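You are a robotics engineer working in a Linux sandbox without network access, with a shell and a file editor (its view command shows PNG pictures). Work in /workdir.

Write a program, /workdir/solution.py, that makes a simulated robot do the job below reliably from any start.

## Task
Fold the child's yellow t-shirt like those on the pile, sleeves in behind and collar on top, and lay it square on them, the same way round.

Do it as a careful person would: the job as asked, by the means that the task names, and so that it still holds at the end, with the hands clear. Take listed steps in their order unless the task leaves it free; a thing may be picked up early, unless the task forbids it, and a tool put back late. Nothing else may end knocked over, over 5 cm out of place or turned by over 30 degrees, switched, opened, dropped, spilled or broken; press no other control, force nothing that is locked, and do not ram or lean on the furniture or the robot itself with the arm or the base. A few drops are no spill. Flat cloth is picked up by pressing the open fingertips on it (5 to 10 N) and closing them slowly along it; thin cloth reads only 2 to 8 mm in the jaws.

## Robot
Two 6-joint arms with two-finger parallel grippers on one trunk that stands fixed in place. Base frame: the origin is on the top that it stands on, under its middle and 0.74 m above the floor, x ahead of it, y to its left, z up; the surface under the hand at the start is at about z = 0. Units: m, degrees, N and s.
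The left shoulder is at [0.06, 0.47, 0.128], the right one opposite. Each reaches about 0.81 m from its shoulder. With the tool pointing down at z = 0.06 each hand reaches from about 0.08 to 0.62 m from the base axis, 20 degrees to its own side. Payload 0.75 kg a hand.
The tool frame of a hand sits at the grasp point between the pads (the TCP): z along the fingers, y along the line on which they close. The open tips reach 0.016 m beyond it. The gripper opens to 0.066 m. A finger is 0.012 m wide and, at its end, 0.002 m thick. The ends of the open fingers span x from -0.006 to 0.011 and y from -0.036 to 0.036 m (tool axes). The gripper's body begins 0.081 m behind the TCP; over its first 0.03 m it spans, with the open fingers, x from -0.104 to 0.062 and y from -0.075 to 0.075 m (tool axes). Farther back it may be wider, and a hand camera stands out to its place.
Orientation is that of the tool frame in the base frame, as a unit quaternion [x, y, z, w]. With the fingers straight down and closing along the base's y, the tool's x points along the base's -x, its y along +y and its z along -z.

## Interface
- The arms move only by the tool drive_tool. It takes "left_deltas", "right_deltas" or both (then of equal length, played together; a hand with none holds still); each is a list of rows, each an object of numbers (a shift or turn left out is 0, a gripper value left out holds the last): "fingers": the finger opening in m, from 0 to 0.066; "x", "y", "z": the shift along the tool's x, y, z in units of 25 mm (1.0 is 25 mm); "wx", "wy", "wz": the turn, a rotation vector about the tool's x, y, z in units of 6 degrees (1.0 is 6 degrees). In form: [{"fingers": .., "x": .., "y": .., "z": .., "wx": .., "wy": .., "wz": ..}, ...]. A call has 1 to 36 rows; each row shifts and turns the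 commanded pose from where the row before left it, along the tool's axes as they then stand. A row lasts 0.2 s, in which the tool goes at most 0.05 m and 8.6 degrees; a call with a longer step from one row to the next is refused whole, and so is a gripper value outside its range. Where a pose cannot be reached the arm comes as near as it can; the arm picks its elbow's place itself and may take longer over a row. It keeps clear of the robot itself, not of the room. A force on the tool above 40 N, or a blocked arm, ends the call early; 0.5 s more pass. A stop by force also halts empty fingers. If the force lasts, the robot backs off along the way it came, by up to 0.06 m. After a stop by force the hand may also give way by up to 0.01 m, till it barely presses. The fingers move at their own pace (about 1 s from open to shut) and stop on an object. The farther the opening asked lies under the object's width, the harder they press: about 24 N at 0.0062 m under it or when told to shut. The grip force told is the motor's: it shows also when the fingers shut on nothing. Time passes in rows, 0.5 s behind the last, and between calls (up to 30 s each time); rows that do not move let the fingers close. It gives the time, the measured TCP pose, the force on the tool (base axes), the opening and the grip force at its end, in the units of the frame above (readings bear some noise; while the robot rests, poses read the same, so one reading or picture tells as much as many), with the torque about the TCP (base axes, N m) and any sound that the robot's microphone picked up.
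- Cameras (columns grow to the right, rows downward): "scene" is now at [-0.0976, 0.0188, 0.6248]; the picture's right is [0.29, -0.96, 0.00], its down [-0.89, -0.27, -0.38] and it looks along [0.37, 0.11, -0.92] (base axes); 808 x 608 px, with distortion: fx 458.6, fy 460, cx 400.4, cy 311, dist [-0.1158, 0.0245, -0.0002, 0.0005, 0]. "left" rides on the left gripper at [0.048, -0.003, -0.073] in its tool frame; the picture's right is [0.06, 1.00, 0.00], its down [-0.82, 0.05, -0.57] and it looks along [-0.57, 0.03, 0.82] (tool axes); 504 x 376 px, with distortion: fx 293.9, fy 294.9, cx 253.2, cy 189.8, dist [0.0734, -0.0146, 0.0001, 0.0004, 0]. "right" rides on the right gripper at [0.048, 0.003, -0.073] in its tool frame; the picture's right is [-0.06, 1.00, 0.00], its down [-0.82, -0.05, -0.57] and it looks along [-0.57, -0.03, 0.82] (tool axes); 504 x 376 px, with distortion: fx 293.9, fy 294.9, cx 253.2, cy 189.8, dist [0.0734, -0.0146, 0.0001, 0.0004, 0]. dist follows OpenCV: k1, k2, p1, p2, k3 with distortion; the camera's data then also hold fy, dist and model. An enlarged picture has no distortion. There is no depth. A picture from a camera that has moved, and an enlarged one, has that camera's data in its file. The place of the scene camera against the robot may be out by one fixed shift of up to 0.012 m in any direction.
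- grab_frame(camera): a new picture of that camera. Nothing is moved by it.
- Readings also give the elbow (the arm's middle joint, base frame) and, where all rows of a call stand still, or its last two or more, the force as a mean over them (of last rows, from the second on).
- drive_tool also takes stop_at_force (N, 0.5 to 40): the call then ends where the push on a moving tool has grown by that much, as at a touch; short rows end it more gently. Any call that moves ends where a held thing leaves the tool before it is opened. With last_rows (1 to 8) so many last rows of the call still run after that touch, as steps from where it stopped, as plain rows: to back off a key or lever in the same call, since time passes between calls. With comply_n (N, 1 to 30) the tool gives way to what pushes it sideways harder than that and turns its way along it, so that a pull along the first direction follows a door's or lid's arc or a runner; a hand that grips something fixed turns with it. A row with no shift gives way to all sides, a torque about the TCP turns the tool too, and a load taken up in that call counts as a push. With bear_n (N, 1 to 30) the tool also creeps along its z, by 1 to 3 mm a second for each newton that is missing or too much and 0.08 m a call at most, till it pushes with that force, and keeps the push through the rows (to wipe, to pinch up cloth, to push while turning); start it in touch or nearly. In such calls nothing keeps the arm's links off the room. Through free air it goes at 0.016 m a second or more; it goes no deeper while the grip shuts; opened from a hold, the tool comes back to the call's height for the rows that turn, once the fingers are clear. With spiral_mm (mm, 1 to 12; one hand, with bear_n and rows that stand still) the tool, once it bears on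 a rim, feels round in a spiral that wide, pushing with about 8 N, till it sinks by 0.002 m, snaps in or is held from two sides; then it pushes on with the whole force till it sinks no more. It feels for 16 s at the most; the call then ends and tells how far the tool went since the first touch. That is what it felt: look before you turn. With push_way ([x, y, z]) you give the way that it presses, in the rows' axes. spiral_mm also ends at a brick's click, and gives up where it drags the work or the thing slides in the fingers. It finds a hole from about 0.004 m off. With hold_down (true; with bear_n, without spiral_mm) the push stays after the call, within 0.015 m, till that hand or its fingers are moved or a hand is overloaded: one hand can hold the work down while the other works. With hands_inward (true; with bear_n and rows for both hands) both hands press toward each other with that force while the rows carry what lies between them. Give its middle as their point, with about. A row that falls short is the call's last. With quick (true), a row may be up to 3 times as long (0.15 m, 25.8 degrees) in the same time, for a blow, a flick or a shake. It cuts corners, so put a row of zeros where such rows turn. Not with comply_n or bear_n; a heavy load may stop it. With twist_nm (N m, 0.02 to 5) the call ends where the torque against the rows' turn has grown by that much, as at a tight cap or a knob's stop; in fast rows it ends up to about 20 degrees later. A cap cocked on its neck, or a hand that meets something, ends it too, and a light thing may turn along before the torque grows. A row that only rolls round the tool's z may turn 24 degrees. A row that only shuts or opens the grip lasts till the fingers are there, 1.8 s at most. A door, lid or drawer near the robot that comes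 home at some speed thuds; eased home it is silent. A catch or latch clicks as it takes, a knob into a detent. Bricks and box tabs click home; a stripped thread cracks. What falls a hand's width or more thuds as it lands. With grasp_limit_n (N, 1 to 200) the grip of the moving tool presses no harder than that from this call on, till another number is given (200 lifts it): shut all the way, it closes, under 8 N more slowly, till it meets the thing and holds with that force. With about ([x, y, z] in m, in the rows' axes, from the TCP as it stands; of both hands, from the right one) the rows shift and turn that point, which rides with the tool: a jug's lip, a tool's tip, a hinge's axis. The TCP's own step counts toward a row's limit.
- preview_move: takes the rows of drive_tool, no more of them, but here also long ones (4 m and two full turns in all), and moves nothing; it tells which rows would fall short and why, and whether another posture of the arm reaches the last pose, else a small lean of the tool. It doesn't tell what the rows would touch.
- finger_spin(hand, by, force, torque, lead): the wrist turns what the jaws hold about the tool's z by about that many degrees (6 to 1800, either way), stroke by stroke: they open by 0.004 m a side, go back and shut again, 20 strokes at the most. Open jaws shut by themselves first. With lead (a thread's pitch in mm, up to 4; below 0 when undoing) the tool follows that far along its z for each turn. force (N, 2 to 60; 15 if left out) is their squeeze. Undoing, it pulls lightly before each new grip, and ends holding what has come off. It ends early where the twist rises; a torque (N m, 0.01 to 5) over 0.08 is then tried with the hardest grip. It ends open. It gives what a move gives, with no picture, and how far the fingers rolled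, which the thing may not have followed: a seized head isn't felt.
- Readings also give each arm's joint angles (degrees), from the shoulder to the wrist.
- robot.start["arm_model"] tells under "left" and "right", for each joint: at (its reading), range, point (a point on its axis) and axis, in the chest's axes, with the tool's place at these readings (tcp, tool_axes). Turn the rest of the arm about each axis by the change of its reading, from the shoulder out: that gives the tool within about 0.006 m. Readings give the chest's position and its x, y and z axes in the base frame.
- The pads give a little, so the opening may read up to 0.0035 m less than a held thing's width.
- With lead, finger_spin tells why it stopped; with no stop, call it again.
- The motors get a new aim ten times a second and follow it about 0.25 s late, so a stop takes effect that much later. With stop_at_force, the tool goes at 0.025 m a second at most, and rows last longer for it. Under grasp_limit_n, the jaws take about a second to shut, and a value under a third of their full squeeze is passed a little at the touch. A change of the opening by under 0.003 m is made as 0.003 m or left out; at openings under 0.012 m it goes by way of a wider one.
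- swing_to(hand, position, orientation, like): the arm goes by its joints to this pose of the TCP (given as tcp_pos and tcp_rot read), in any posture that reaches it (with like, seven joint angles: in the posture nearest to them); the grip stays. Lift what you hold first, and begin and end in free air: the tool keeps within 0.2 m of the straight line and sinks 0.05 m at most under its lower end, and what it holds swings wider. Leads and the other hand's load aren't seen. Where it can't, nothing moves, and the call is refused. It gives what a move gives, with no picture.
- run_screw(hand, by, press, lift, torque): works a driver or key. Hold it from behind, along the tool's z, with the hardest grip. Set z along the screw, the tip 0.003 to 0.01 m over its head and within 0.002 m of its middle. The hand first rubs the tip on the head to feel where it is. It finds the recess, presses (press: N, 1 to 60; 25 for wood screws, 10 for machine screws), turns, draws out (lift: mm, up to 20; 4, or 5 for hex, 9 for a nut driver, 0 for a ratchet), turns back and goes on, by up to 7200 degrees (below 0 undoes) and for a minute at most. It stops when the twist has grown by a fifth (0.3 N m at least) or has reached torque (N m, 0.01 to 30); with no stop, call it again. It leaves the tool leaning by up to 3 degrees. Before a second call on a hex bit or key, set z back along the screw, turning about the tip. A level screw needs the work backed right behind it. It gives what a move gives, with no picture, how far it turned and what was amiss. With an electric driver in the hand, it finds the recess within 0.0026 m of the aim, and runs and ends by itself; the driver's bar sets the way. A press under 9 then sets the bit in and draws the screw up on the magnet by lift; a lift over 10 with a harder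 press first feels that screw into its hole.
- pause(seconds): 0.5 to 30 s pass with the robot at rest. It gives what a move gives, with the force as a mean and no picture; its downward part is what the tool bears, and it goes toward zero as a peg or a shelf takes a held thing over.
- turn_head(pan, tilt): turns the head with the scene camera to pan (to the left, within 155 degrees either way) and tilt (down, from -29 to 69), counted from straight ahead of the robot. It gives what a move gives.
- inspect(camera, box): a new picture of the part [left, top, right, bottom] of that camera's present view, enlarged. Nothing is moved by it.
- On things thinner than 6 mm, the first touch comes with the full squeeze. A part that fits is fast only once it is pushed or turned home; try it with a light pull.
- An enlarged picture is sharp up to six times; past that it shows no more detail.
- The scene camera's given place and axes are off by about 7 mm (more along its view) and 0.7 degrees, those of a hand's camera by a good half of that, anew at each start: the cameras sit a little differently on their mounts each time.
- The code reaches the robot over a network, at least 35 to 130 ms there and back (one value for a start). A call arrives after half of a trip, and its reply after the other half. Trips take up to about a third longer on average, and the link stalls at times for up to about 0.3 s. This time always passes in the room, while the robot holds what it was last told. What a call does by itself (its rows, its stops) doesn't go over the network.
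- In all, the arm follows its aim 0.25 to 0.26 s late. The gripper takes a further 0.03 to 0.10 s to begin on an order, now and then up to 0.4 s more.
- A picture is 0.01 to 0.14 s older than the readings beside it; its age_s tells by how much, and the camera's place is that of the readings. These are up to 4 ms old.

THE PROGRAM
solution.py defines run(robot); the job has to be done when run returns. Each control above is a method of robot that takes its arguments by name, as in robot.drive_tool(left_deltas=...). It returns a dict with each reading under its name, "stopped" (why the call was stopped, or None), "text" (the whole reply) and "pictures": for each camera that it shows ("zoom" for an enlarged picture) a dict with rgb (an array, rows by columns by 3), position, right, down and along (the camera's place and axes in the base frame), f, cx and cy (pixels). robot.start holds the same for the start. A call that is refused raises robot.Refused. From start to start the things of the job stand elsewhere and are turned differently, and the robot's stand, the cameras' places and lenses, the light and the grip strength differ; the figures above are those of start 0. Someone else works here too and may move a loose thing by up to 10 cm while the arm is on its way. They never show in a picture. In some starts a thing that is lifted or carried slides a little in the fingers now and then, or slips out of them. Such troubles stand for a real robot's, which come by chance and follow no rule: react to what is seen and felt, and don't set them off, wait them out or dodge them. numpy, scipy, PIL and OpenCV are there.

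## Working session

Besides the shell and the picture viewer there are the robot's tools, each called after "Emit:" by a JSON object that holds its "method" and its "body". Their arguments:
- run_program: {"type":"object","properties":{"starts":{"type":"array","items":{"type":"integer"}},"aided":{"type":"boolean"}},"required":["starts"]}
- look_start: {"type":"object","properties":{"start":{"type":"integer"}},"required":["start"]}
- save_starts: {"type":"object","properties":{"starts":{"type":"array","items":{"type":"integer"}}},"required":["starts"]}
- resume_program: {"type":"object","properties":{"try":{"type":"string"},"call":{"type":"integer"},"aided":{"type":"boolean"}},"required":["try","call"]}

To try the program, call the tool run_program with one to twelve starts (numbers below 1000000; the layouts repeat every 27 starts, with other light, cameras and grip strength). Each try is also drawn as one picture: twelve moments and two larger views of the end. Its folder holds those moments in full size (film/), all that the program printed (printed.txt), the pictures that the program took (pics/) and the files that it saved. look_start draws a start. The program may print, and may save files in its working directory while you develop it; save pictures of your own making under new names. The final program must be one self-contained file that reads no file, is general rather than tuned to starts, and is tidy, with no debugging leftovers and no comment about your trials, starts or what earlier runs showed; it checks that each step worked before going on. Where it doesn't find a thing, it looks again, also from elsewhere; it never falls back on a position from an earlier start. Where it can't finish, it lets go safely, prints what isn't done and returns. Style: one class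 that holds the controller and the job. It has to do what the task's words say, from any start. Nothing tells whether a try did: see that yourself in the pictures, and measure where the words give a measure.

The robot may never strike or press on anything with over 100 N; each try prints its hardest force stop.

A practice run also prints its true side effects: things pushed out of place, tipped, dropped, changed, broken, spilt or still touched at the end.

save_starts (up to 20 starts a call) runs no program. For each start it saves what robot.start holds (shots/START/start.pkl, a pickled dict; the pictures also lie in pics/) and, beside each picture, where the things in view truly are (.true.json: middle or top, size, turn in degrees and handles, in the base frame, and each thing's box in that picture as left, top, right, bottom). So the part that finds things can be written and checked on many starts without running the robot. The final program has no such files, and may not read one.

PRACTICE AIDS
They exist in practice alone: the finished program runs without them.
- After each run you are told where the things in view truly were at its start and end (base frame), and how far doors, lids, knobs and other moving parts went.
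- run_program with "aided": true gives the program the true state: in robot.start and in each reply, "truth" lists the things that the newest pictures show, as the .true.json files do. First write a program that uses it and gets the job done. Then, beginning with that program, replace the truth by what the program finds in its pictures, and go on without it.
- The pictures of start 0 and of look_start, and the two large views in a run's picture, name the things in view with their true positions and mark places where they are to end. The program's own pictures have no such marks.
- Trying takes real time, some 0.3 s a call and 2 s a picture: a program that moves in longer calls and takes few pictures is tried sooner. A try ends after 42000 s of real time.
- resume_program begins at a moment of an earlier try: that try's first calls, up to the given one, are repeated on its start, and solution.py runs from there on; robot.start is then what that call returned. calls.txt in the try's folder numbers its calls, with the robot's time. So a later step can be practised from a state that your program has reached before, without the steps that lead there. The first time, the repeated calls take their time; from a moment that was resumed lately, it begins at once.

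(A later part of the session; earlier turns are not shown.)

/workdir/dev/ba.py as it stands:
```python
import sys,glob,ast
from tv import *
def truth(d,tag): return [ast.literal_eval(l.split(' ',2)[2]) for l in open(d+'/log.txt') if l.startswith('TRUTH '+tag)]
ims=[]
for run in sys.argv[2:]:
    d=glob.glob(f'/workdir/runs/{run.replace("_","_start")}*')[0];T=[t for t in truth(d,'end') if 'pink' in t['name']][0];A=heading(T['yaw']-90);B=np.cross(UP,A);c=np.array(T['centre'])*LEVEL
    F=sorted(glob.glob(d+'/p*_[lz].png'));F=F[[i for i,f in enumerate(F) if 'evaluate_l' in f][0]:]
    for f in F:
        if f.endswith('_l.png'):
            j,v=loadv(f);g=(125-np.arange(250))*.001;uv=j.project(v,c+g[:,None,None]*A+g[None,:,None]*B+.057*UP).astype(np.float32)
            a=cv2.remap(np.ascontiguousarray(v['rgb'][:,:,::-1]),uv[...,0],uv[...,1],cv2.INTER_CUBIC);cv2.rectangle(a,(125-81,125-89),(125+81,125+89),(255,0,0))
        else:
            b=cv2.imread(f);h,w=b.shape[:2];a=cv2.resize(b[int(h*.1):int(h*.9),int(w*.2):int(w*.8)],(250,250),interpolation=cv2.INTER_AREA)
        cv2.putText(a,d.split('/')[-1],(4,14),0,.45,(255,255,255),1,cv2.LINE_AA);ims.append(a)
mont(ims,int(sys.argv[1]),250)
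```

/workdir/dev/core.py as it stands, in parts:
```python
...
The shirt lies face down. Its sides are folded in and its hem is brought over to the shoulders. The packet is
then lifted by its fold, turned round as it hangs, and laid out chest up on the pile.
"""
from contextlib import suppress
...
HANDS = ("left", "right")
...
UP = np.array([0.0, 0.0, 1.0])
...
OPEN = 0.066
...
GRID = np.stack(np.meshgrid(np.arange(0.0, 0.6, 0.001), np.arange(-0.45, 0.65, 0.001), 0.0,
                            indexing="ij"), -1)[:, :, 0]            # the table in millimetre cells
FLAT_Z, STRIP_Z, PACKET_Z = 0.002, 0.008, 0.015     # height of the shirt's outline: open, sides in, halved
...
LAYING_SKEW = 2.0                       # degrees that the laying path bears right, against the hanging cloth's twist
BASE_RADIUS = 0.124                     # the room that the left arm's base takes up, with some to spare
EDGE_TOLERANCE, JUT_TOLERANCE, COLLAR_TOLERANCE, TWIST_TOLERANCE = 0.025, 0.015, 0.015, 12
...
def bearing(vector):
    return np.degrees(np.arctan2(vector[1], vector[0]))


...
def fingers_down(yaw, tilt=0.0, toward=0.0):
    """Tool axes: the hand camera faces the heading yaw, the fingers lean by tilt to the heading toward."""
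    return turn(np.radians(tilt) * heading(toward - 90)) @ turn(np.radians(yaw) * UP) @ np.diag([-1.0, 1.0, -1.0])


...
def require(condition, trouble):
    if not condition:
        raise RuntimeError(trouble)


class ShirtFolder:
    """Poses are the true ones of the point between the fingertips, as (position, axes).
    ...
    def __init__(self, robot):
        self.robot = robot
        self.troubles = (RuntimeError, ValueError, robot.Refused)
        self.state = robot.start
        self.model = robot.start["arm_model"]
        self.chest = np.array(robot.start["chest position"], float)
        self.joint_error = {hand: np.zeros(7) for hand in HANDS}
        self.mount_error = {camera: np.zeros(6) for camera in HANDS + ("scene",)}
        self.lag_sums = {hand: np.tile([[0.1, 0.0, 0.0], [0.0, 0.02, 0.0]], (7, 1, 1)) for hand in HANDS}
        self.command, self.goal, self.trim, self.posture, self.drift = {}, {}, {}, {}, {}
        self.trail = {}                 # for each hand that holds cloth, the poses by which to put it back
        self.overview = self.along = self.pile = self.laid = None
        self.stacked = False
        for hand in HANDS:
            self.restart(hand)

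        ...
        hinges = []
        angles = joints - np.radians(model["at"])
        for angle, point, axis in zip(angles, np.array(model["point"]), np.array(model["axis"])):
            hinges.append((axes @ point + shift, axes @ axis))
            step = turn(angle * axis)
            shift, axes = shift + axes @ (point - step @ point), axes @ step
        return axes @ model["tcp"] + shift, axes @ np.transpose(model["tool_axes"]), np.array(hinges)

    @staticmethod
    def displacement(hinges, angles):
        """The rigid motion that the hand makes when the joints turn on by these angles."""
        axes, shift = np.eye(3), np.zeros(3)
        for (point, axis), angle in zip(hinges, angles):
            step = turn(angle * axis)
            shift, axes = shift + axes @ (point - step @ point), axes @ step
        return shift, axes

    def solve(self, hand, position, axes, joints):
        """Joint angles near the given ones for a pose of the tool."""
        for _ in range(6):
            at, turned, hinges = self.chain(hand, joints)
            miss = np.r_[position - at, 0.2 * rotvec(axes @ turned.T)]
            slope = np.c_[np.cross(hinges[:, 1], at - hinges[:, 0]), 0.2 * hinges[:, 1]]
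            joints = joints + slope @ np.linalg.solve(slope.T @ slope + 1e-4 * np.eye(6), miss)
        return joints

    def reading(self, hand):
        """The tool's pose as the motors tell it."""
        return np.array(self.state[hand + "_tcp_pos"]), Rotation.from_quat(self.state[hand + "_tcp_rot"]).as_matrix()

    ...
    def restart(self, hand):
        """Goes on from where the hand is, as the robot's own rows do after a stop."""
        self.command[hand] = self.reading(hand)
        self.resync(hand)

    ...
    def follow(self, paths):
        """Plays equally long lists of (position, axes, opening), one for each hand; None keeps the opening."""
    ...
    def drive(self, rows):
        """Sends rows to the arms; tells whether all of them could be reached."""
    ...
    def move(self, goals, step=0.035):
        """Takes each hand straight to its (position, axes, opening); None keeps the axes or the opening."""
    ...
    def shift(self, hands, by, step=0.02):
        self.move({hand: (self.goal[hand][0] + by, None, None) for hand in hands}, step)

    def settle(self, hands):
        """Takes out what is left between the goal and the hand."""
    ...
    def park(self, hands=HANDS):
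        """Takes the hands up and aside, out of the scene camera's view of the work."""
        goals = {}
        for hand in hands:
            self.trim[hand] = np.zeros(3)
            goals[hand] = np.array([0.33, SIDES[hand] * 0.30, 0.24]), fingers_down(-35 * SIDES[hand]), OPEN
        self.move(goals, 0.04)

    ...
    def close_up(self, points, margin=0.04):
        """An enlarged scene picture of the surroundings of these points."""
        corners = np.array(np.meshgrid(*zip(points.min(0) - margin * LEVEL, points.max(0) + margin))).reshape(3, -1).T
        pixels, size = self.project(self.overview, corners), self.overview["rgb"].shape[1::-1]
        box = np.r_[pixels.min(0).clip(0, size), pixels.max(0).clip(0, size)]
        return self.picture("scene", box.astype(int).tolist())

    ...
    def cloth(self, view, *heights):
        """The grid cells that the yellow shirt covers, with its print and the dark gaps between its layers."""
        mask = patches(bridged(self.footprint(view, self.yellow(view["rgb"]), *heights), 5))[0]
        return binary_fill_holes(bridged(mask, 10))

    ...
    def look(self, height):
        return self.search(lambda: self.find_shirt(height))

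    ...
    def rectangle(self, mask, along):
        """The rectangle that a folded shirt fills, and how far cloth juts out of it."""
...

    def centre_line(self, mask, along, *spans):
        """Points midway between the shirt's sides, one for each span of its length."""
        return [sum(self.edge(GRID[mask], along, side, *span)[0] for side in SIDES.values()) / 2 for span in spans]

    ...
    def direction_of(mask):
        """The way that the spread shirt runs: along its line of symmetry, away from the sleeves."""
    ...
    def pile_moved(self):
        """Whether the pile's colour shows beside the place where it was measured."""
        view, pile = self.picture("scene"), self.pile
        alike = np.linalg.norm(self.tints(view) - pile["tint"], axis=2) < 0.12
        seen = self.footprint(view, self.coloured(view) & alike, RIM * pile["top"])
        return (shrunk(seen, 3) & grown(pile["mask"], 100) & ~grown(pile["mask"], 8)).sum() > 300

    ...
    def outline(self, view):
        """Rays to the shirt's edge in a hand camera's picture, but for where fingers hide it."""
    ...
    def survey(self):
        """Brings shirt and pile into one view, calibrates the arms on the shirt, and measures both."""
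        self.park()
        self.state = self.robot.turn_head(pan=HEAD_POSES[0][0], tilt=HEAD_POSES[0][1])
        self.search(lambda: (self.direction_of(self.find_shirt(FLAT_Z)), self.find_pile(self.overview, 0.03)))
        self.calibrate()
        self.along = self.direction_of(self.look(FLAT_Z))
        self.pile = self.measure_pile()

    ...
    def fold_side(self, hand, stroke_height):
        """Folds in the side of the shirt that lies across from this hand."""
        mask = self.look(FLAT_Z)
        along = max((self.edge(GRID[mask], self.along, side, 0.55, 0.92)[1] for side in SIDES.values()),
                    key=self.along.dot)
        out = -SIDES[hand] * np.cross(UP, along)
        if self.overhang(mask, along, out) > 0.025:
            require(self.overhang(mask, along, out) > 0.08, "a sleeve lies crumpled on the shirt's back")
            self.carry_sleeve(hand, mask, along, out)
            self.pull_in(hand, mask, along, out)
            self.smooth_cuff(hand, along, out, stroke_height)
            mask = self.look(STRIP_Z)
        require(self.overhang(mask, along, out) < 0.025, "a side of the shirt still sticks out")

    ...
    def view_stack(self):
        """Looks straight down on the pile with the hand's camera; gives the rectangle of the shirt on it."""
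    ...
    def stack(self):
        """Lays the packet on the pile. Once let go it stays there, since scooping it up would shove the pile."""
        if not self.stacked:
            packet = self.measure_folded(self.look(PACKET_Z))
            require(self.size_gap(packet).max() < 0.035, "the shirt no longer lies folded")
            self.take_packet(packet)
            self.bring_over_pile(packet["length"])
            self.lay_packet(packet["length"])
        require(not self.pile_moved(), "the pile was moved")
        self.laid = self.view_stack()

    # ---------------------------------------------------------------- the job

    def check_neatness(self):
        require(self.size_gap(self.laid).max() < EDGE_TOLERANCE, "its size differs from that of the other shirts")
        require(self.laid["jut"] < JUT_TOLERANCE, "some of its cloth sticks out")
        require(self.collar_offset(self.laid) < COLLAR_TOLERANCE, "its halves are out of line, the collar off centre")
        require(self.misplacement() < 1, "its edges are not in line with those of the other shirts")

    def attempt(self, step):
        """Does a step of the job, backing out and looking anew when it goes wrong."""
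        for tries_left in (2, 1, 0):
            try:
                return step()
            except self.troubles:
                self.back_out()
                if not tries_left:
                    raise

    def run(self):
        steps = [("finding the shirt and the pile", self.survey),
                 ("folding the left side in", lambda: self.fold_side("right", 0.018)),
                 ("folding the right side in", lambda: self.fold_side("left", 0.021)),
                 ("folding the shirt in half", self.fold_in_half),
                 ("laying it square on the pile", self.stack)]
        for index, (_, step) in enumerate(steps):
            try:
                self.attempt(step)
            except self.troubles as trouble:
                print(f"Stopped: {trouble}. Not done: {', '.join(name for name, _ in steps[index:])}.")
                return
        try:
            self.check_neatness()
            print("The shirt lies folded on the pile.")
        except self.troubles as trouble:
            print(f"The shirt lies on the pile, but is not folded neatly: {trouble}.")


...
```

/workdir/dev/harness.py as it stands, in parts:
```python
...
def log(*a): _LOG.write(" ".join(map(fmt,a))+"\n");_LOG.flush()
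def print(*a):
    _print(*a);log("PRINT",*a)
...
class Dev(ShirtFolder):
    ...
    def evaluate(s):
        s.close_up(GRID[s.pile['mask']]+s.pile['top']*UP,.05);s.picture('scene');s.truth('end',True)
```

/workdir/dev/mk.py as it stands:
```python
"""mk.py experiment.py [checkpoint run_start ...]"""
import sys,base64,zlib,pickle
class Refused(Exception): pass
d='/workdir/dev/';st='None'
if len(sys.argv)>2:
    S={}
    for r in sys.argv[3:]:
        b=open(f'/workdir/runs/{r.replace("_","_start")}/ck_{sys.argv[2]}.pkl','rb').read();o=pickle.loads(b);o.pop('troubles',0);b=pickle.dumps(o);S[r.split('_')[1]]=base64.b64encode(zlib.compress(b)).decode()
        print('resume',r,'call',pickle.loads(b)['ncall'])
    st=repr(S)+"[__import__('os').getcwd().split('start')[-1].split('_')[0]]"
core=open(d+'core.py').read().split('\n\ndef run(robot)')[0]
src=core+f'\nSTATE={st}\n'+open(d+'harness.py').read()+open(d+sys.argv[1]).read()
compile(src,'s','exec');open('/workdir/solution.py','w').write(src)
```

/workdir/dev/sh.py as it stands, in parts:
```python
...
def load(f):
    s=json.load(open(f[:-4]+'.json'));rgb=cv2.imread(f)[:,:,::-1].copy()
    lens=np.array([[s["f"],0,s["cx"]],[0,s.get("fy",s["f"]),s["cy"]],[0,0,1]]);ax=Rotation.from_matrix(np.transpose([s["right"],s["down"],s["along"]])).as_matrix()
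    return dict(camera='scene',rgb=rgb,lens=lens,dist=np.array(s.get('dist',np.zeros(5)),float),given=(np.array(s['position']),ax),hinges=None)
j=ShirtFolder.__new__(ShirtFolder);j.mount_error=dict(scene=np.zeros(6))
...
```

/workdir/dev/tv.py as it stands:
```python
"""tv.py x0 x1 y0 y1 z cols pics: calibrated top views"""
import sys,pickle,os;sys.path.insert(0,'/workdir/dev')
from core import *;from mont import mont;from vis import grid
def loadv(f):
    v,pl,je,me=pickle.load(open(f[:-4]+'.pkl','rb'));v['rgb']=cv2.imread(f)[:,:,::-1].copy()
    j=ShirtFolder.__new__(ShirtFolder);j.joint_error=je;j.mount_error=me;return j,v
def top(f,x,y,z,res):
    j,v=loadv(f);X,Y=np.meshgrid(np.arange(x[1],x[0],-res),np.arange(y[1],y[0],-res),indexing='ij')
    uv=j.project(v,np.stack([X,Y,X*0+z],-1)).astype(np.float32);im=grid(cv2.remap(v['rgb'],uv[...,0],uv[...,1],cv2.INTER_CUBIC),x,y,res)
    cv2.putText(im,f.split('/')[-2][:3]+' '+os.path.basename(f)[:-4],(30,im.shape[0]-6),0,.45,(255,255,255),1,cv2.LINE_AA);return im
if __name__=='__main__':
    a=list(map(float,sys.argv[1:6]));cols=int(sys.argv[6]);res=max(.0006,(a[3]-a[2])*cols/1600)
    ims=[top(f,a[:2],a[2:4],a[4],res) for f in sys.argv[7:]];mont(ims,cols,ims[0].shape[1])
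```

View /workdir/m.png

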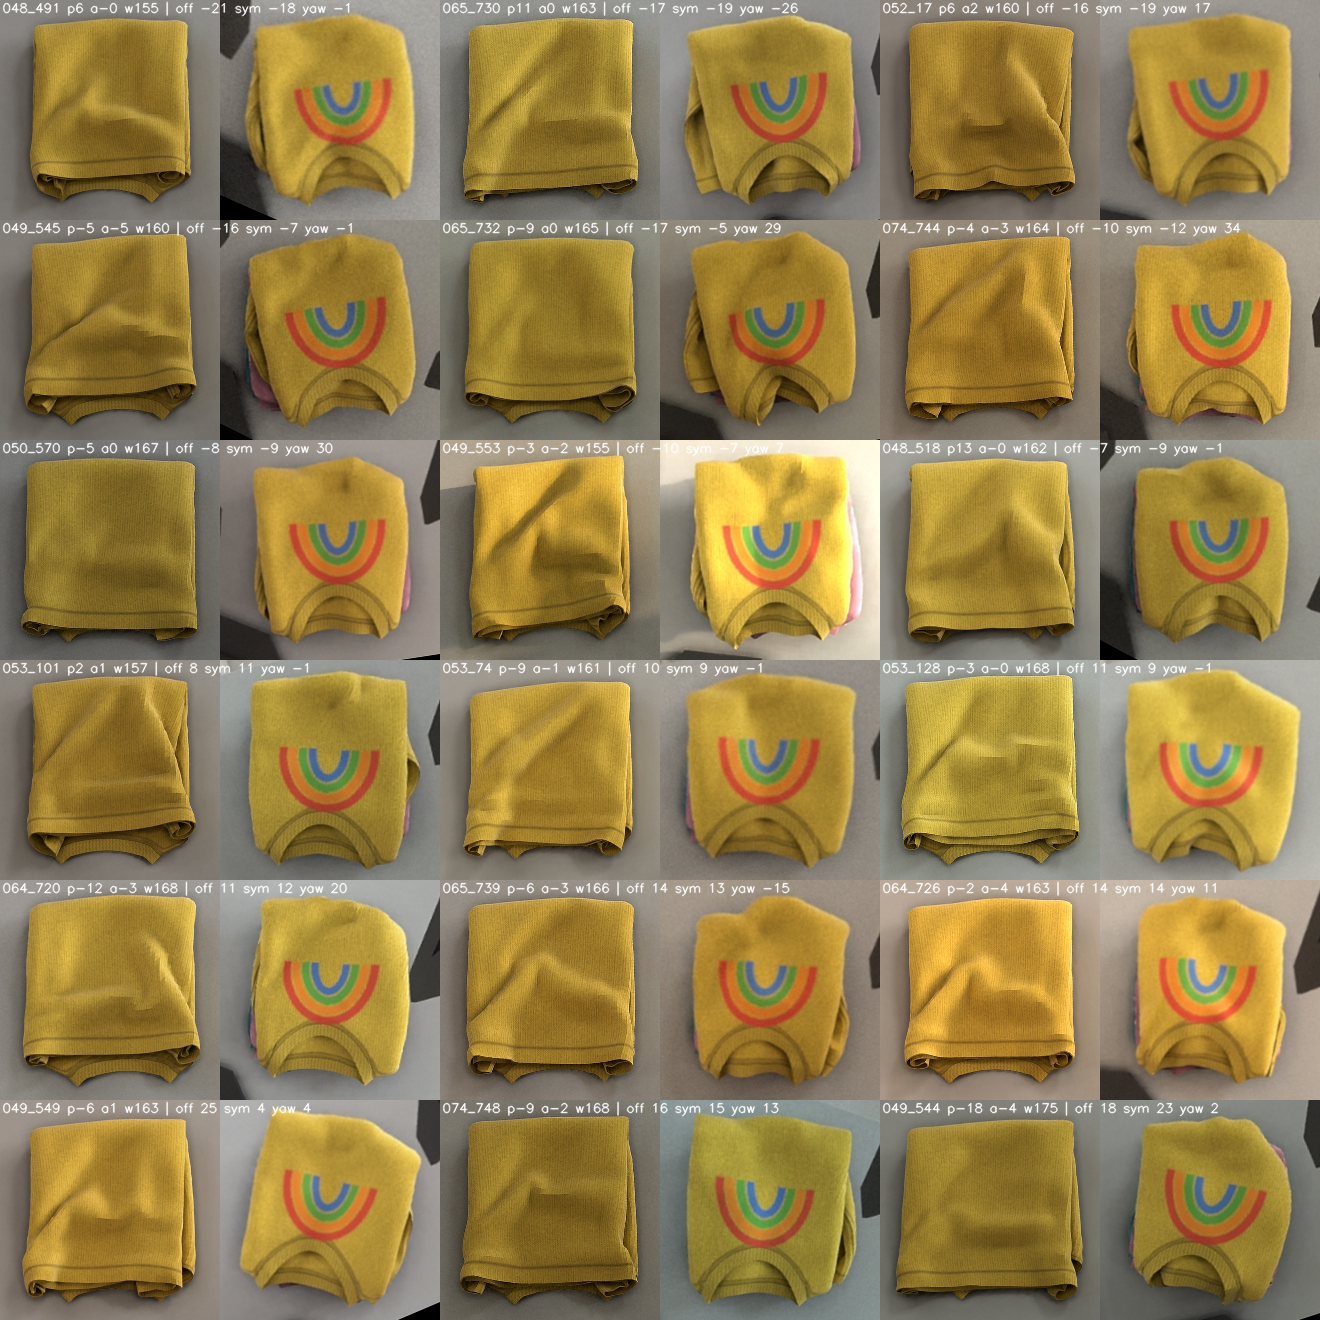

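```bash
cd /workdir/dev && python3 - <<'E'
s=open('core.py').read()
def rep(a,b):
    global s
    assert s.count(a)==1,a
    s=s.replace(a,b)
rep('''then lifted by its fold, turned round as it hangs, and laid out chest up on the pile.
''','''then lifted by its fold, turned round as it hangs, laid out chest up on the pile, and smoothed if need be.
''')
rep('''BASE_RADIUS = 0.124 ''','''FLAT_COLLAR = 0.75                      # a collar is rucked if it spans less than this part of its spread width
BASE_RADIUS = 0.124 ''')
rep("self.overview = self.along = self.pile = self.laid = None","self.overview = self.along = self.collar_width = self.pile = self.laid = None")
rep('''    @staticmethod
    def collar_offset(folded):
        """How far the collar, whose two ends stand out beyond the shoulders, lies from the middle of the outline."""
        points = GRID[folded["mask"]] - folded["centre"]
        u, v = points @ folded["along"], points @ folded["across"]
        first = v[np.argmin(u)]
        opposite = (first - v) * np.copysign(1, first) > 0.05
        return abs(first + v[opposite][np.argmin(u[opposite])]) / 2

''','')
rep('''    def centre_line(self''','''    @staticmethod
    def collar_ends(shirt):
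        """How far left of its rectangle's middle lie the collar's two ends, which stand out beyond the shoulders."""
        points = GRID[shirt["mask"]] - shirt["centre"]
        u, v = points @ shirt["along"], points @ shirt["across"]
        first = v[np.argmin(u)]
        opposite = (first - v) * np.copysign(1, first) > 0.05
        return first, v[opposite][np.argmin(u[opposite])]

    def centre_line(self''')
rep('''        self.along = self.direction_of(self.look(FLAT_Z))
''','''        mask = self.look(FLAT_Z)
        self.along = self.direction_of(mask)
        self.collar_width = np.ptp(self.collar_ends(self.rectangle(mask, self.along)))
''')
rep('''        require(not self.pile_moved(), "the pile was moved")
        self.laid = self.view_stack()
''','''        require(not self.pile_moved(), "the pile was moved")
        self.laid = self.view_stack()

    def smooth_collar(self):
        """Strokes a ruck out of the laid shirt's collar, by opening the fingers while their tips rest on it."""
        for _ in range(2):
            laid, yaw = self.laid, bearing(self.pile["along"])
            ends = self.collar_ends(laid)
            if np.ptp(ends) > FLAT_COLLAR * self.collar_width:
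                return
            require(not self.pile_moved(), "the pile was moved")
            spot = laid["collar"] + 0.04 * laid["along"] + np.mean(ends) * laid["across"]
            spot, axes = spot + (self.pile["top"] + 0.016) * UP, fingers_down(yaw, 30, yaw + 180)
            self.move({"left": (spot + 0.06 * UP, axes, 0.02)}, 0.04)
            self.settle(["left"])
            self.move({"left": (spot, axes, None)}, 0.015)
            self.follow({"left": [(spot, axes, opening) for opening in np.linspace(0.026, OPEN, 7)]})
            self.shift(["left"], 0.06 * UP)
            self.laid = self.view_stack()
''')
rep('''        require(self.collar_offset(self.laid) < COLLAR_TOLERANCE, "its halves are out of line, the collar off centre")
''','''        require(abs(np.mean(self.collar_ends(self.laid))) < COLLAR_TOLERANCE, "its collar is not in the middle")
''')
rep('''("laying it square on the pile", self.stack)]''','''("laying it square on the pile", self.stack),
                 ("smoothing it", self.smooth_collar)]''')
open('core.py','w').write(s)
E
cat > sh7.py <<'E'
from sh import *
R=[]
for run in sys.argv[1:]:
    for d in sorted(glob.glob(f'/workdir/runs/{run}_start*')):
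        v=load(sorted(glob.glob(d+'/pics/*_zoom.png'))[2]);m=j.cloth(v,FLAT_Z)
        try: a=j.direction_of(m)
        except Exception as e: print(d,e);continue
        e=j.collar_ends(j.rectangle(m,a));R.append((round(np.ptp(e)*1e3),round(np.mean(e)*1e3)))
print(R)
E
python3 sh7.py 064 065 074
```

```text
[(94, -1), (92, -1), (92, -3), (93, -3), (93, 1), (94, 2), (93, -2), (93, 2), (94, -1), (93, -1), (92, -3), (93, -1), (92, 2), (93, -4), (92, 2), (91, 1), (92, -1), (91, 2), (92, -1), (90, 0), (92, -3), (94, 3), (93, 0), (92, 2), (93, -2), (95, 1), (94, -1), (91, 2), (92, 1), (93, 1), (95, -1), (94, -1), (90, -1), (91, -1), (93, -1), (90, 3)]
```

```bash
cd /workdir/dev && sed -i 's/^FLAT_COLLAR = 0.75 /FLAT_COLLAR = 0.82 /' core.py && cat > h24.py <<'E'
class X(Dev):
    def collar_ends(s,f):
        r=ShirtFolder.collar_ends(f);log('ENDS',np.array([np.ptp(r),np.mean(r)]));return r
def run(robot):
    s=X(robot);s.state=robot.start;log('stroke');s.collar_width=.0925
    for h in HANDS: s.restart(h)
    s.state=s.robot.swing_to(hand='left',position=(s.reading('left')[0]+.02*UP).tolist(),orientation=s.state['left_tcp_rot']);s.restart('left');s.park(['left'])
    s.laid=s.view_stack()
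    try: s.smooth_collar();s.check_neatness()
    except RuntimeError as e: print(e)
    s.evaluate()
E
python3 mk.py h24.py end 074_743 065_732
```

```text
resume 074_743 call 146
resume 065_732 call 142
```

Emit:
{"method": "resume_program", "body": {"try": "074_start743", "call": 146, "aided": true}}

```text
start 743: the program ran to its end; ended at 215 s after 16 calls; force stops 0; side effects: none; picture: runs/089_start743/film.png
truly, at the start (base frame, m): yellow t-shirt middle [0.241, 0.02, 0.002], its own corners (two of the hem, then the upper outer ends) [[0.424, 0.155, 0.002], [0.423, -0.114, 0.005], [0.154, -0.189, 0.003], [0.154, 0.229, 0.003]], the middle of its top edge [0.081, 0.02, 0.002], 100% lying open; folded pink t-shirt middle [0.267, 0.379, 0.03], turned 110.0 degrees; folded teal t-shirt middle [0.266, 0.382, 0.01], turned 108.0 degrees
truly, at the end (base frame, m): yellow t-shirt middle [0.281, 0.38, 0.056], its own corners (two of the hem, then the upper outer ends) [[0.216, 0.307, 0.042], [0.221, 0.389, 0.043], [0.278, 0.353, 0.059], [0.253, 0.419, 0.065]], the middle of its top edge [0.197, 0.356, 0.046], 27% lying open; folded pink t-shirt middle [0.267, 0.379, 0.03], turned 110.0 degrees; folded teal t-shirt middle [0.266, 0.382, 0.01], turned 108.0 degrees
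```

Emit:
{"method": "resume_program", "body": {"try": "065_start732", "call": 142, "aided": true}}

```text
start 732: the program ran to its end; ended at 205 s after 15 calls; force stops 0; side effects: none; picture: runs/090_start732/film.png
truly, at the start (base frame, m): yellow t-shirt middle [0.241, 0.02, 0.002], its own corners (two of the hem, then the upper outer ends) [[0.424, 0.155, 0.002], [0.423, -0.114, 0.005], [0.154, -0.189, 0.003], [0.154, 0.229, 0.003]], the middle of its top edge [0.081, 0.02, 0.002], 100% lying open; folded pink t-shirt middle [0.28, 0.391, 0.03], turned 115.0 degrees; folded teal t-shirt middle [0.279, 0.394, 0.01], turned 112.0 degrees
truly, at the end (base frame, m): yellow t-shirt middle [0.291, 0.392, 0.055], its own corners (two of the hem, then the upper outer ends) [[0.226, 0.336, 0.042], [0.194, 0.447, 0.049], [0.299, 0.348, 0.061], [0.255, 0.417, 0.051]], the middle of its top edge [0.212, 0.356, 0.042], 29% lying open; folded pink t-shirt middle [0.28, 0.391, 0.03], turned 115.0 degrees; folded teal t-shirt middle [0.279, 0.394, 0.01], turned 112.0 degrees
its collar is not in the middle
```

```bash
cd /workdir/dev && cp core.py ../solution.py; python3 ba.py 6 089_743 090_732; grep -h -E "ENDS|smooth_co" ../runs/0{89,90}*/log.txt | cut -c1-120
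```

```text
ENDS [56 -3]
#153 smooth_co l t205 r781 [217 351 112] e [ 1 -3  2] F [4.0, -1.0, 1.8] op 19.5 
#155 smooth_co l t207 r789 [217 355  51] e [1 1 1] F [2.2, 0.4, 3.3] op 19.5 
#156 smooth_co l t209 r813 [216 355  48] e [ 0  1 -2] F [4.3, -1.5, 1.9] op 65.7 
#157 smooth_co l t210 r824 [215 356 108] e [-1  1 -2] F [-0.7, -0.2, -4.6] op 66.0 
ENDS [77 -1]
ENDS [77 -1]
ENDS [ 62 -18]
#149 smooth_co l t195 r10 [226 361 112] e [-1 -1  1] F [5.9, -1.7, 0.1] op 19.8 
#150 smooth_co l t197 r15 [227 362  53] e [0 0 2] F [0.1, -0.2, 3.2] op 19.8 
#151 smooth_co l t199 r32 [226 362  51] e [-1  0  0] F [2.2, -2.2, 0.6] op 65.7 
#152 smooth_co l t200 r40 [224 363 112] e [-3  0  1] F [-1.1, -1.1, -5.3] op 66.1 
ENDS [ 77 -18]
ENDS [ 77 -18]
```

View /workdir/m.png

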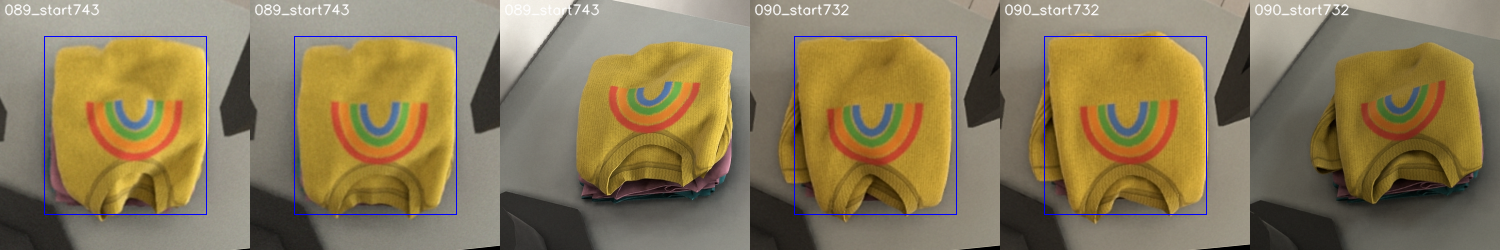

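```bash
cd /workdir/dev && cat > h25.py <<'E'
H,ST,OP,LIFT,K=.013,.04,.035,.045,1.3
class X(Dev):
    def collar_ends(s,f):
        r=ShirtFolder.collar_ends(f);log('ENDS',np.array([np.ptp(r),np.mean(r)]));return r
    def snap(s): s.close_up(GRID[s.pile['mask']]+s.pile['top']*UP,.05)
    def setover(s):
        r=s.laid;o=np.mean(s.collar_ends(r));yaw=bearing(s.pile['along']);c=r['collar']+ST*r['along']+(s.pile['top']+H)*UP+o*r['across'];ax=fingers_down(yaw,30,yaw+180)
        s.move({'left':(c+.06*UP,ax,OP)},.04);s.settle(['left']);s.move({'left':(c,ax,None)},.015)
        s.follow({'left':[(c,ax,p) for p in np.linspace(OP,0,5)[1:]]});s.drive({'left':[{'fingers':0.}]})
        s.shift(['left'],LIFT*UP+.006*r['along'],.012);s.snap()
        s.shift(['left'],-K*o*r['across'],.008)
        c=c-K*o*r['across']+.004*UP;s.move({'left':(c,ax,None)},.012)
        s.follow({'left':[(c,ax,p) for p in np.linspace(.014,OPEN,8)]})
        s.shift(['left'],.06*UP)
def run(robot):
    s=X(robot);s.state=robot.start;log('stroke');s.collar_width=.0925
    for h in HANDS: s.restart(h)
    s.state=s.robot.swing_to(hand='left',position=(s.reading('left')[0]+.02*UP).tolist(),orientation=s.state['left_tcp_rot']);s.restart('left');s.park(['left'])
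    s.laid=s.view_stack()
    try: s.setover();s.laid=s.view_stack();s.check_neatness()
    except RuntimeError as e: print(e)
    s.evaluate()
E
python3 mk.py h25.py end 074_748 065_732 065_730
```

```text
resume 074_748 call 142
resume 065_732 call 142
resume 065_730 call 147
```

Emit:
{"method": "resume_program", "body": {"try": "065_start732", "call": 142, "aided": true}}

```text
start 732: the program ran to its end; ended at 212 s after 20 calls; force stops 0; side effects: none; picture: runs/091_start732/film.png
truly, at the start (base frame, m): yellow t-shirt middle [0.241, 0.02, 0.002], its own corners (two of the hem, then the upper outer ends) [[0.424, 0.155, 0.002], [0.423, -0.114, 0.005], [0.154, -0.189, 0.003], [0.154, 0.229, 0.003]], the middle of its top edge [0.081, 0.02, 0.002], 100% lying open; folded pink t-shirt middle [0.28, 0.391, 0.03], turned 115.0 degrees; folded teal t-shirt middle [0.279, 0.394, 0.01], turned 112.0 degrees
truly, at the end (base frame, m): yellow t-shirt middle [0.289, 0.395, 0.055], its own corners (two of the hem, then the upper outer ends) [[0.226, 0.338, 0.045], [0.194, 0.45, 0.046], [0.295, 0.35, 0.061], [0.255, 0.42, 0.051]], the middle of its top edge [0.207, 0.367, 0.042], 29% lying open; folded pink t-shirt middle [0.28, 0.391, 0.03], turned 115.0 degrees; folded teal t-shirt middle [0.279, 0.394, 0.01], turned 112.0 degrees
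```

Emit:
{"method": "resume_program", "body": {"try": "065_start730", "call": 147, "aided": true}}

```text
start 730: the program ran to its end; ended at 218 s after 20 calls; force stops 0; side effects: none; picture: runs/092_start730/film.png
truly, at the start (base frame, m): yellow t-shirt middle [0.241, 0.02, 0.002], its own corners (two of the hem, then the upper outer ends) [[0.423, 0.155, 0.002], [0.424, -0.114, 0.005], [0.154, -0.189, 0.003], [0.153, 0.229, 0.003]], the middle of its top edge [0.081, 0.02, 0.002], 100% lying open; folded pink t-shirt middle [0.255, 0.354, 0.03], turned 64.0 degrees; folded teal t-shirt middle [0.262, 0.363, 0.01], turned 62.0 degrees
truly, at the end (base frame, m): yellow t-shirt middle [0.268, 0.356, 0.054], its own corners (two of the hem, then the upper outer ends) [[0.161, 0.361, 0.042], [0.23, 0.467, 0.029], [0.248, 0.319, 0.065], [0.279, 0.395, 0.049]], the middle of its top edge [0.191, 0.401, 0.053], 29% lying open; folded pink t-shirt middle [0.255, 0.354, 0.03], turned 64.0 degrees; folded teal t-shirt middle [0.262, 0.363, 0.01], turned 62.0 degrees
```

Emit:
{"method": "resume_program", "body": {"try": "074_start748", "call": 142, "aided": true}}

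```text
start 748: the program ran to its end; ended at 220 s after 20 calls; force stops 0; side effects: none; picture: runs/093_start748/film.png
truly, at the start (base frame, m): yellow t-shirt middle [0.241, 0.02, 0.002], its own corners (two of the hem, then the upper outer ends) [[0.423, 0.155, 0.002], [0.424, -0.114, 0.005], [0.154, -0.189, 0.003], [0.153, 0.229, 0.003]], the middle of its top edge [0.081, 0.02, 0.002], 100% lying open; folded pink t-shirt middle [0.313, 0.337, 0.03], turned 103.0 degrees; folded teal t-shirt middle [0.313, 0.34, 0.01], turned 100.0 degrees
truly, at the end (base frame, m): yellow t-shirt middle [0.323, 0.335, 0.054], its own corners (two of the hem, then the upper outer ends) [[0.266, 0.241, 0.038], [0.218, 0.363, 0.049], [0.322, 0.293, 0.049], [0.298, 0.372, 0.065]], the middle of its top edge [0.236, 0.311, 0.058], 28% lying open; folded pink t-shirt middle [0.313, 0.337, 0.03], turned 103.0 degrees; folded teal t-shirt middle [0.313, 0.34, 0.01], turned 100.0 degrees
its collar is not in the middle
```

```bash
cd /workdir/dev && cp core.py ../solution.py; python3 ba.py 4 091_732 092_730 093_748; grep -h -E "ENDS|setover" ../runs/09[123]*/log.txt | cut -c1-120
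```

```text
ENDS [ 62 -18]
#148 setover l t195 r9 [227 362 110] e [ 0 -1  2] F [4.4, -0.8, 0.9] op 35.0 
#149 setover l t197 r19 [227 362  51] e [0 0 3] F [0.1, -0.3, 3.4] op 35.0 
#150 setover l t199 r50 [227 362  49] e [ 0 -1  1] F [-0.7, -1.5, 1.7] op 0.0 
#151 setover l t199 r56 [227 362  49] e [ 0 -1  1] F [0.4, 0.0, 2.3] op 0.0 
#152 setover l t201 r62 [230 364  94] e [-3 -1  1] F [-1.7, -1.5, -5.5] op 0.0 
#154 setover l t202 r64 [224 383  94] e [-1 -3  1] F [5.6, -3.3, -0.3] op 0.0 
#155 setover l t203 r67 [219 383  52] e [ 0 -1  0] F [1.0, 0.5, 3.2] op 0.0 
#156 setover l t206 r84 [219 382  52] e [-1 -2  0] F [2.2, -0.6, 2.3] op 65.7 
#157 setover l t207 r93 [216 382 112] e [-3 -2  0] F [-1.1, 0.0, -5.2] op 65.7 
ENDS [ 75 -13]
ENDS [ 78 -18]
#153 setover l t198 r6 [204 374 108] e [ 1 -1  0] F [1.2, -0.5, 3.1] op 35.0 
#154 setover l t199 r13 [204 375  49] e [2 0 1] F [1.5, -1.5, 5.1] op 35.0 
#155 setover l t206 r74 [203 376  47] e [ 0  1 -1] F [-0.2, 0.2, 2.1] op 2.9 
#156 setover l t206 r83 [203 376  47] e [ 0  1 -1] F [-0.5, -0.1, 2.3] op 2.9 
#157 setover l t208 r95 [209 372  95] e [2 1 2] F [-0.7, 0.2, -5.1] op 2.9 
#159 setover l t209 r106 [220 391  96] e [0 1 3] F [-6.4, 1.2, -2.5] op 2.9 
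#160 setover l t211 r118 [216 394  53] e [1 0 1] F [1.0, -2.4, 3.2] op 2.9 
#161 setover l t213 r143 [215 395  52] e [0 1 0] F [1.1, -1.2, 1.4] op 66.0 
#162 setover l t214 r153 [215 395 111] e [-1  1 -1] F [-1.1, 0.9, -5.4] op 66.0 
ENDS [77 -9]
ENDS [91 19]
#148 setover l t193 r6 [259 333 112] e [1 0 2] F [1.0, -1.5, 2.9] op 35.1 
#149 setover l t195 r13 [260 333  53] e [2 0 3] F [0.9, -1.1, 5.7] op 35.1 
#150 setover l t196 r31 [259 334  51] e [1 1 1] F [3.9, -1.7, 5.9] op 4.3 
#151 setover l t197 r40 [259 334  51] e [1 1 1] F [3.0, -0.8, 4.5] op 4.3 
#152 setover l t198 r53 [264 334  96] e [0 0 1] F [-1.0, 0.1, -5.6] op 3.5 
#154 setover l t200 r64 [271 312  95] e [1 1 0] F [-5.5, 3.6, -0.4] op 3.5 
#155 setover l t201 r75 [267 310  56] e [2 1 2] F [1.0, 0.5, 4.0] op 3.5 
#156 setover l t214 r197 [265 309  54] e [0 0 0] F [0.8, -0.5, 1.7] op 65.9 
#157 setover l t216 r206 [265 308 113] e [ 0 -1 -1] F [-0.2, -0.2, -4.3] op 65.9 
ENDS [64 17]
```

View /workdir/m.png

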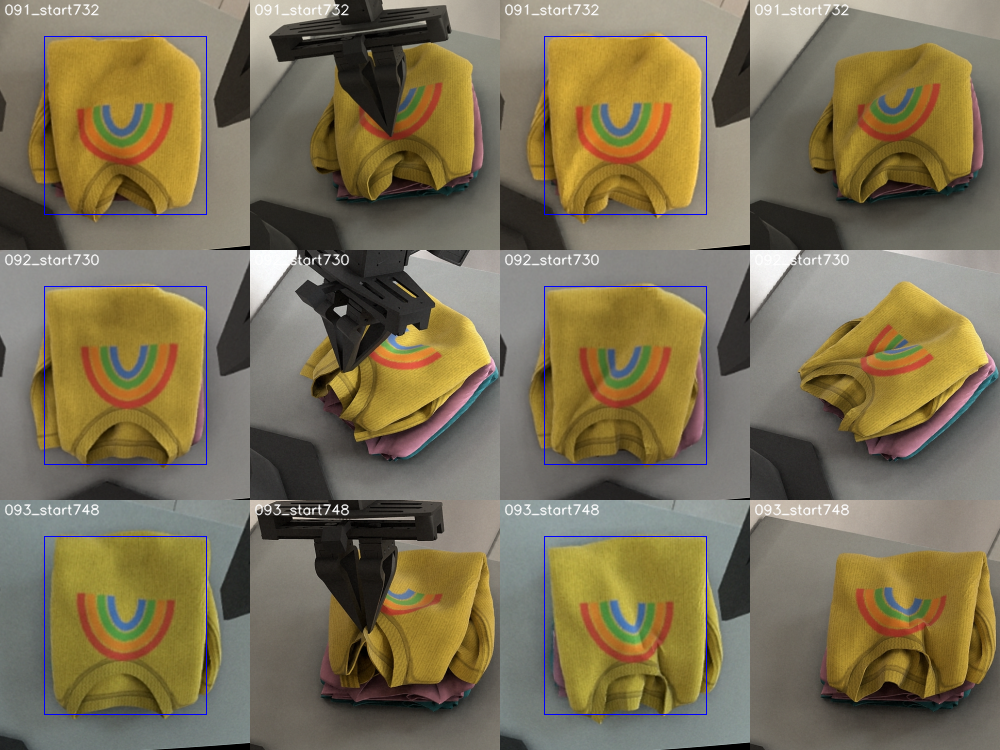

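```bash
cd /workdir/dev && cat > h26.py <<'E'
H,ST,OP,LIFT,K=.012,.04,.03,.025,1.5
class X(Dev):
    def collar_ends(s,f):
        r=ShirtFolder.collar_ends(f);log('ENDS',np.array([np.ptp(r),np.mean(r)]));return r
    def snap(s): s.close_up(GRID[s.pile['mask']]+s.pile['top']*UP,.05)
    def setover(s):
        r=s.laid;o=np.mean(s.collar_ends(r));yaw=bearing(s.pile['along']);c=r['collar']+ST*r['along']+(s.pile['top']+H)*UP+(o-np.sign(o)*.055)*r['across'];ax=fingers_down(yaw,30,yaw+180)
        s.move({'left':(c+.06*UP,ax,OP)},.04);s.settle(['left']);s.move({'left':(c,ax,None)},.015)
        s.follow({'left':[(c,ax,p) for p in np.linspace(OP,0,5)[1:]]});s.drive({'left':[{'fingers':0.}]})
        s.shift(['left'],LIFT*UP+.002*r['along'],.012)
        s.shift(['left'],-K*o*r['across'],.008);s.snap()
        c=c-K*o*r['across']+.008*UP;s.move({'left':(c,ax,None)},.012)
        s.follow({'left':[(c,ax,p) for p in np.linspace(.014,.04,4)]})
        s.shift(['left'],.06*UP)
def run(robot):
    s=X(robot);s.state=robot.start;log('stroke');s.collar_width=.0925
    for h in HANDS: s.restart(h)
    s.state=s.robot.swing_to(hand='left',position=(s.reading('left')[0]+.02*UP).tolist(),orientation=s.state['left_tcp_rot']);s.restart('left');s.park(['left'])
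    s.laid=s.view_stack()
    try: s.setover();s.laid=s.view_stack();s.check_neatness()
    except RuntimeError as e: print(e)
    s.evaluate()
E
python3 mk.py h26.py end 074_748 065_732 065_730
```

```text
resume 074_748 call 142
resume 065_732 call 142
resume 065_730 call 147
```

Emit:
{"method": "resume_program", "body": {"try": "065_start732", "call": 142, "aided": true}}

```text
start 732: the program ran to its end; ended at 211 s after 21 calls; force stops 0; side effects: child tee is still touched; picture: runs/094_start732/film.png
truly, at the start (base frame, m): yellow t-shirt middle [0.241, 0.02, 0.002], its own corners (two of the hem, then the upper outer ends) [[0.424, 0.155, 0.002], [0.423, -0.114, 0.005], [0.154, -0.189, 0.003], [0.154, 0.229, 0.003]], the middle of its top edge [0.081, 0.02, 0.002], 100% lying open; folded pink t-shirt middle [0.28, 0.391, 0.03], turned 115.0 degrees; folded teal t-shirt middle [0.279, 0.394, 0.01], turned 112.0 degrees
truly, at the end (base frame, m): yellow t-shirt middle [0.281, 0.405, 0.056], its own corners (two of the hem, then the upper outer ends) [[0.225, 0.34, 0.044], [0.192, 0.451, 0.041], [0.282, 0.359, 0.062], [0.244, 0.435, 0.05]], the middle of its top edge [0.193, 0.392, 0.042], 27% lying open; folded pink t-shirt middle [0.28, 0.391, 0.03], turned 115.0 degrees; folded teal t-shirt middle [0.279, 0.394, 0.01], turned 112.0 degrees
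```

Emit:
{"method": "resume_program", "body": {"try": "065_start730", "call": 147, "aided": true}}

```text
start 730: the program ran to its end; ended at 212 s after 20 calls; force stops 0; side effects: none; picture: runs/095_start730/film.png
truly, at the start (base frame, m): yellow t-shirt middle [0.241, 0.02, 0.002], its own corners (two of the hem, then the upper outer ends) [[0.423, 0.155, 0.002], [0.424, -0.114, 0.005], [0.154, -0.189, 0.003], [0.153, 0.229, 0.003]], the middle of its top edge [0.081, 0.02, 0.002], 100% lying open; folded pink t-shirt middle [0.255, 0.354, 0.03], turned 64.0 degrees; folded teal t-shirt middle [0.262, 0.363, 0.01], turned 62.0 degrees
truly, at the end (base frame, m): yellow t-shirt middle [0.272, 0.367, 0.054], its own corners (two of the hem, then the upper outer ends) [[0.162, 0.36, 0.043], [0.227, 0.463, 0.027], [0.25, 0.333, 0.066], [0.288, 0.411, 0.05]], the middle of its top edge [0.198, 0.421, 0.048], 28% lying open; folded pink t-shirt middle [0.255, 0.354, 0.03], turned 64.0 degrees; folded teal t-shirt middle [0.262, 0.363, 0.01], turned 62.0 degrees
its collar is not in the middle
```

Emit:
{"method": "resume_program", "body": {"try": "074_start748", "call": 142, "aided": true}}

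```text
start 748: the program ran to its end; ended at 209 s after 21 calls; force stops 0; side effects: none; picture: runs/096_start748/film.png
truly, at the start (base frame, m): yellow t-shirt middle [0.241, 0.02, 0.002], its own corners (two of the hem, then the upper outer ends) [[0.423, 0.155, 0.002], [0.424, -0.114, 0.005], [0.154, -0.189, 0.003], [0.153, 0.229, 0.003]], the middle of its top edge [0.081, 0.02, 0.002], 100% lying open; folded pink t-shirt middle [0.313, 0.337, 0.03], turned 103.0 degrees; folded teal t-shirt middle [0.313, 0.34, 0.01], turned 100.0 degrees
truly, at the end (base frame, m): yellow t-shirt middle [0.327, 0.33, 0.055], its own corners (two of the hem, then the upper outer ends) [[0.263, 0.242, 0.037], [0.227, 0.366, 0.05], [0.324, 0.292, 0.049], [0.304, 0.374, 0.064]], the middle of its top edge [0.245, 0.3, 0.042], 27% lying open; folded pink t-shirt middle [0.313, 0.337, 0.03], turned 103.0 degrees; folded teal t-shirt middle [0.313, 0.34, 0.01], turned 100.0 degrees
```

```bash
cd /workdir/dev && cp core.py ../solution.py; python3 ba.py 4 094_732 095_730 096_748; grep -h -E "ENDS" ../runs/09[456]*/log.txt | cut -c1-120; cat base.py | head -30
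```

```text
ENDS [ 62 -18]
ENDS [77 12]
ENDS [ 76 -18]
ENDS [84 21]
ENDS [91 19]
ENDS [88 -4]
class X(Dev):
    def fold_side(s,hand,h):
        s.checkpoint('open' if hand=='right' else 'one');super().fold_side(hand,h)
    def fold_in_half(s):
        s.checkpoint('two');super().fold_in_half()
    def stack(s):
        s.checkpoint('half');super().stack()
def run(robot):
    import os
    s=X(robot);v=V[int(os.getcwd().split('start')[-1].split('_')[0])%len(V)];log(v);globals().update(v);s.run()
    if s.pile: s.evaluate()
```

View /workdir/m.png

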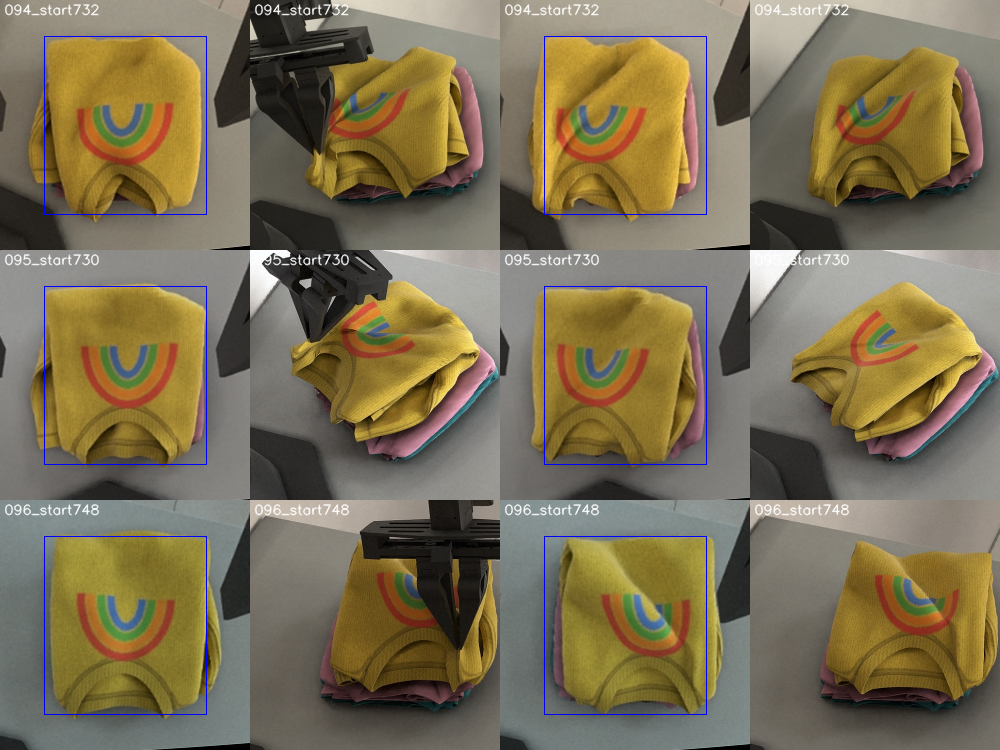

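```bash
cd /workdir/dev && sed -i 's/^H,ST,OP,LIFT,K=.*/H,ST,OP,LIFT,K=.012,.045,.03,.022,.55/; s/LIFT\*UP+.002/LIFT*UP+.003/; s/+.008\*UP;s.move/+.008*UP+.003*r["along"];s.move/' h26.py && python3 mk.py h26.py end 074_748 065_732 065_730 065_739
```

```text
resume 074_748 call 142
resume 065_732 call 142
resume 065_730 call 147
resume 065_739 call 146
```

Emit:
{"method": "resume_program", "body": {"try": "065_start732", "call": 142, "aided": true}}

```text
start 732: the program ran to its end; ended at 211 s after 21 calls; force stops 0; side effects: none; picture: runs/097_start732/film.png
truly, at the start (base frame, m): yellow t-shirt middle [0.241, 0.02, 0.002], its own corners (two of the hem, then the upper outer ends) [[0.424, 0.155, 0.002], [0.423, -0.114, 0.005], [0.154, -0.189, 0.003], [0.154, 0.229, 0.003]], the middle of its top edge [0.081, 0.02, 0.002], 100% lying open; folded pink t-shirt middle [0.28, 0.391, 0.03], turned 115.0 degrees; folded teal t-shirt middle [0.279, 0.394, 0.01], turned 112.0 degrees
truly, at the end (base frame, m): yellow t-shirt middle [0.286, 0.399, 0.055], its own corners (two of the hem, then the upper outer ends) [[0.225, 0.34, 0.043], [0.193, 0.451, 0.042], [0.291, 0.353, 0.062], [0.25, 0.426, 0.052]], the middle of its top edge [0.204, 0.38, 0.042], 28% lying open; folded pink t-shirt middle [0.28, 0.391, 0.03], turned 115.0 degrees; folded teal t-shirt middle [0.279, 0.394, 0.01], turned 112.0 degrees
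```

Emit:
{"method": "resume_program", "body": {"try": "065_start730", "call": 147, "aided": true}}

```text
start 730: the program ran to its end; ended at 212 s after 20 calls; force stops 0; side effects: none; picture: runs/098_start730/film.png
truly, at the start (base frame, m): yellow t-shirt middle [0.241, 0.02, 0.002], its own corners (two of the hem, then the upper outer ends) [[0.423, 0.155, 0.002], [0.424, -0.114, 0.005], [0.154, -0.189, 0.003], [0.153, 0.229, 0.003]], the middle of its top edge [0.081, 0.02, 0.002], 100% lying open; folded pink t-shirt middle [0.255, 0.354, 0.03], turned 64.0 degrees; folded teal t-shirt middle [0.262, 0.363, 0.01], turned 62.0 degrees
truly, at the end (base frame, m): yellow t-shirt middle [0.27, 0.359, 0.054], its own corners (two of the hem, then the upper outer ends) [[0.162, 0.361, 0.043], [0.228, 0.464, 0.028], [0.25, 0.322, 0.065], [0.283, 0.4, 0.05]], the middle of its top edge [0.193, 0.407, 0.052], 29% lying open; folded pink t-shirt middle [0.255, 0.354, 0.03], turned 64.0 degrees; folded teal t-shirt middle [0.262, 0.363, 0.01], turned 62.0 degrees
```

Emit:
{"method": "resume_program", "body": {"try": "074_start748", "call": 142, "aided": true}}

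```text
start 748: the program ran to its end; ended at 213 s after 21 calls; force stops 0; side effects: none; picture: runs/099_start748/film.png
truly, at the start (base frame, m): yellow t-shirt middle [0.241, 0.02, 0.002], its own corners (two of the hem, then the upper outer ends) [[0.423, 0.155, 0.002], [0.424, -0.114, 0.005], [0.154, -0.189, 0.003], [0.153, 0.229, 0.003]], the middle of its top edge [0.081, 0.02, 0.002], 100% lying open; folded pink t-shirt middle [0.313, 0.337, 0.03], turned 103.0 degrees; folded teal t-shirt middle [0.313, 0.34, 0.01], turned 100.0 degrees
truly, at the end (base frame, m): yellow t-shirt middle [0.327, 0.335, 0.054], its own corners (two of the hem, then the upper outer ends) [[0.265, 0.243, 0.037], [0.227, 0.369, 0.051], [0.324, 0.292, 0.05], [0.304, 0.376, 0.064]], the middle of its top edge [0.24, 0.317, 0.042], 29% lying open; folded pink t-shirt middle [0.313, 0.337, 0.03], turned 103.0 degrees; folded teal t-shirt middle [0.313, 0.34, 0.01], turned 100.0 degrees
```

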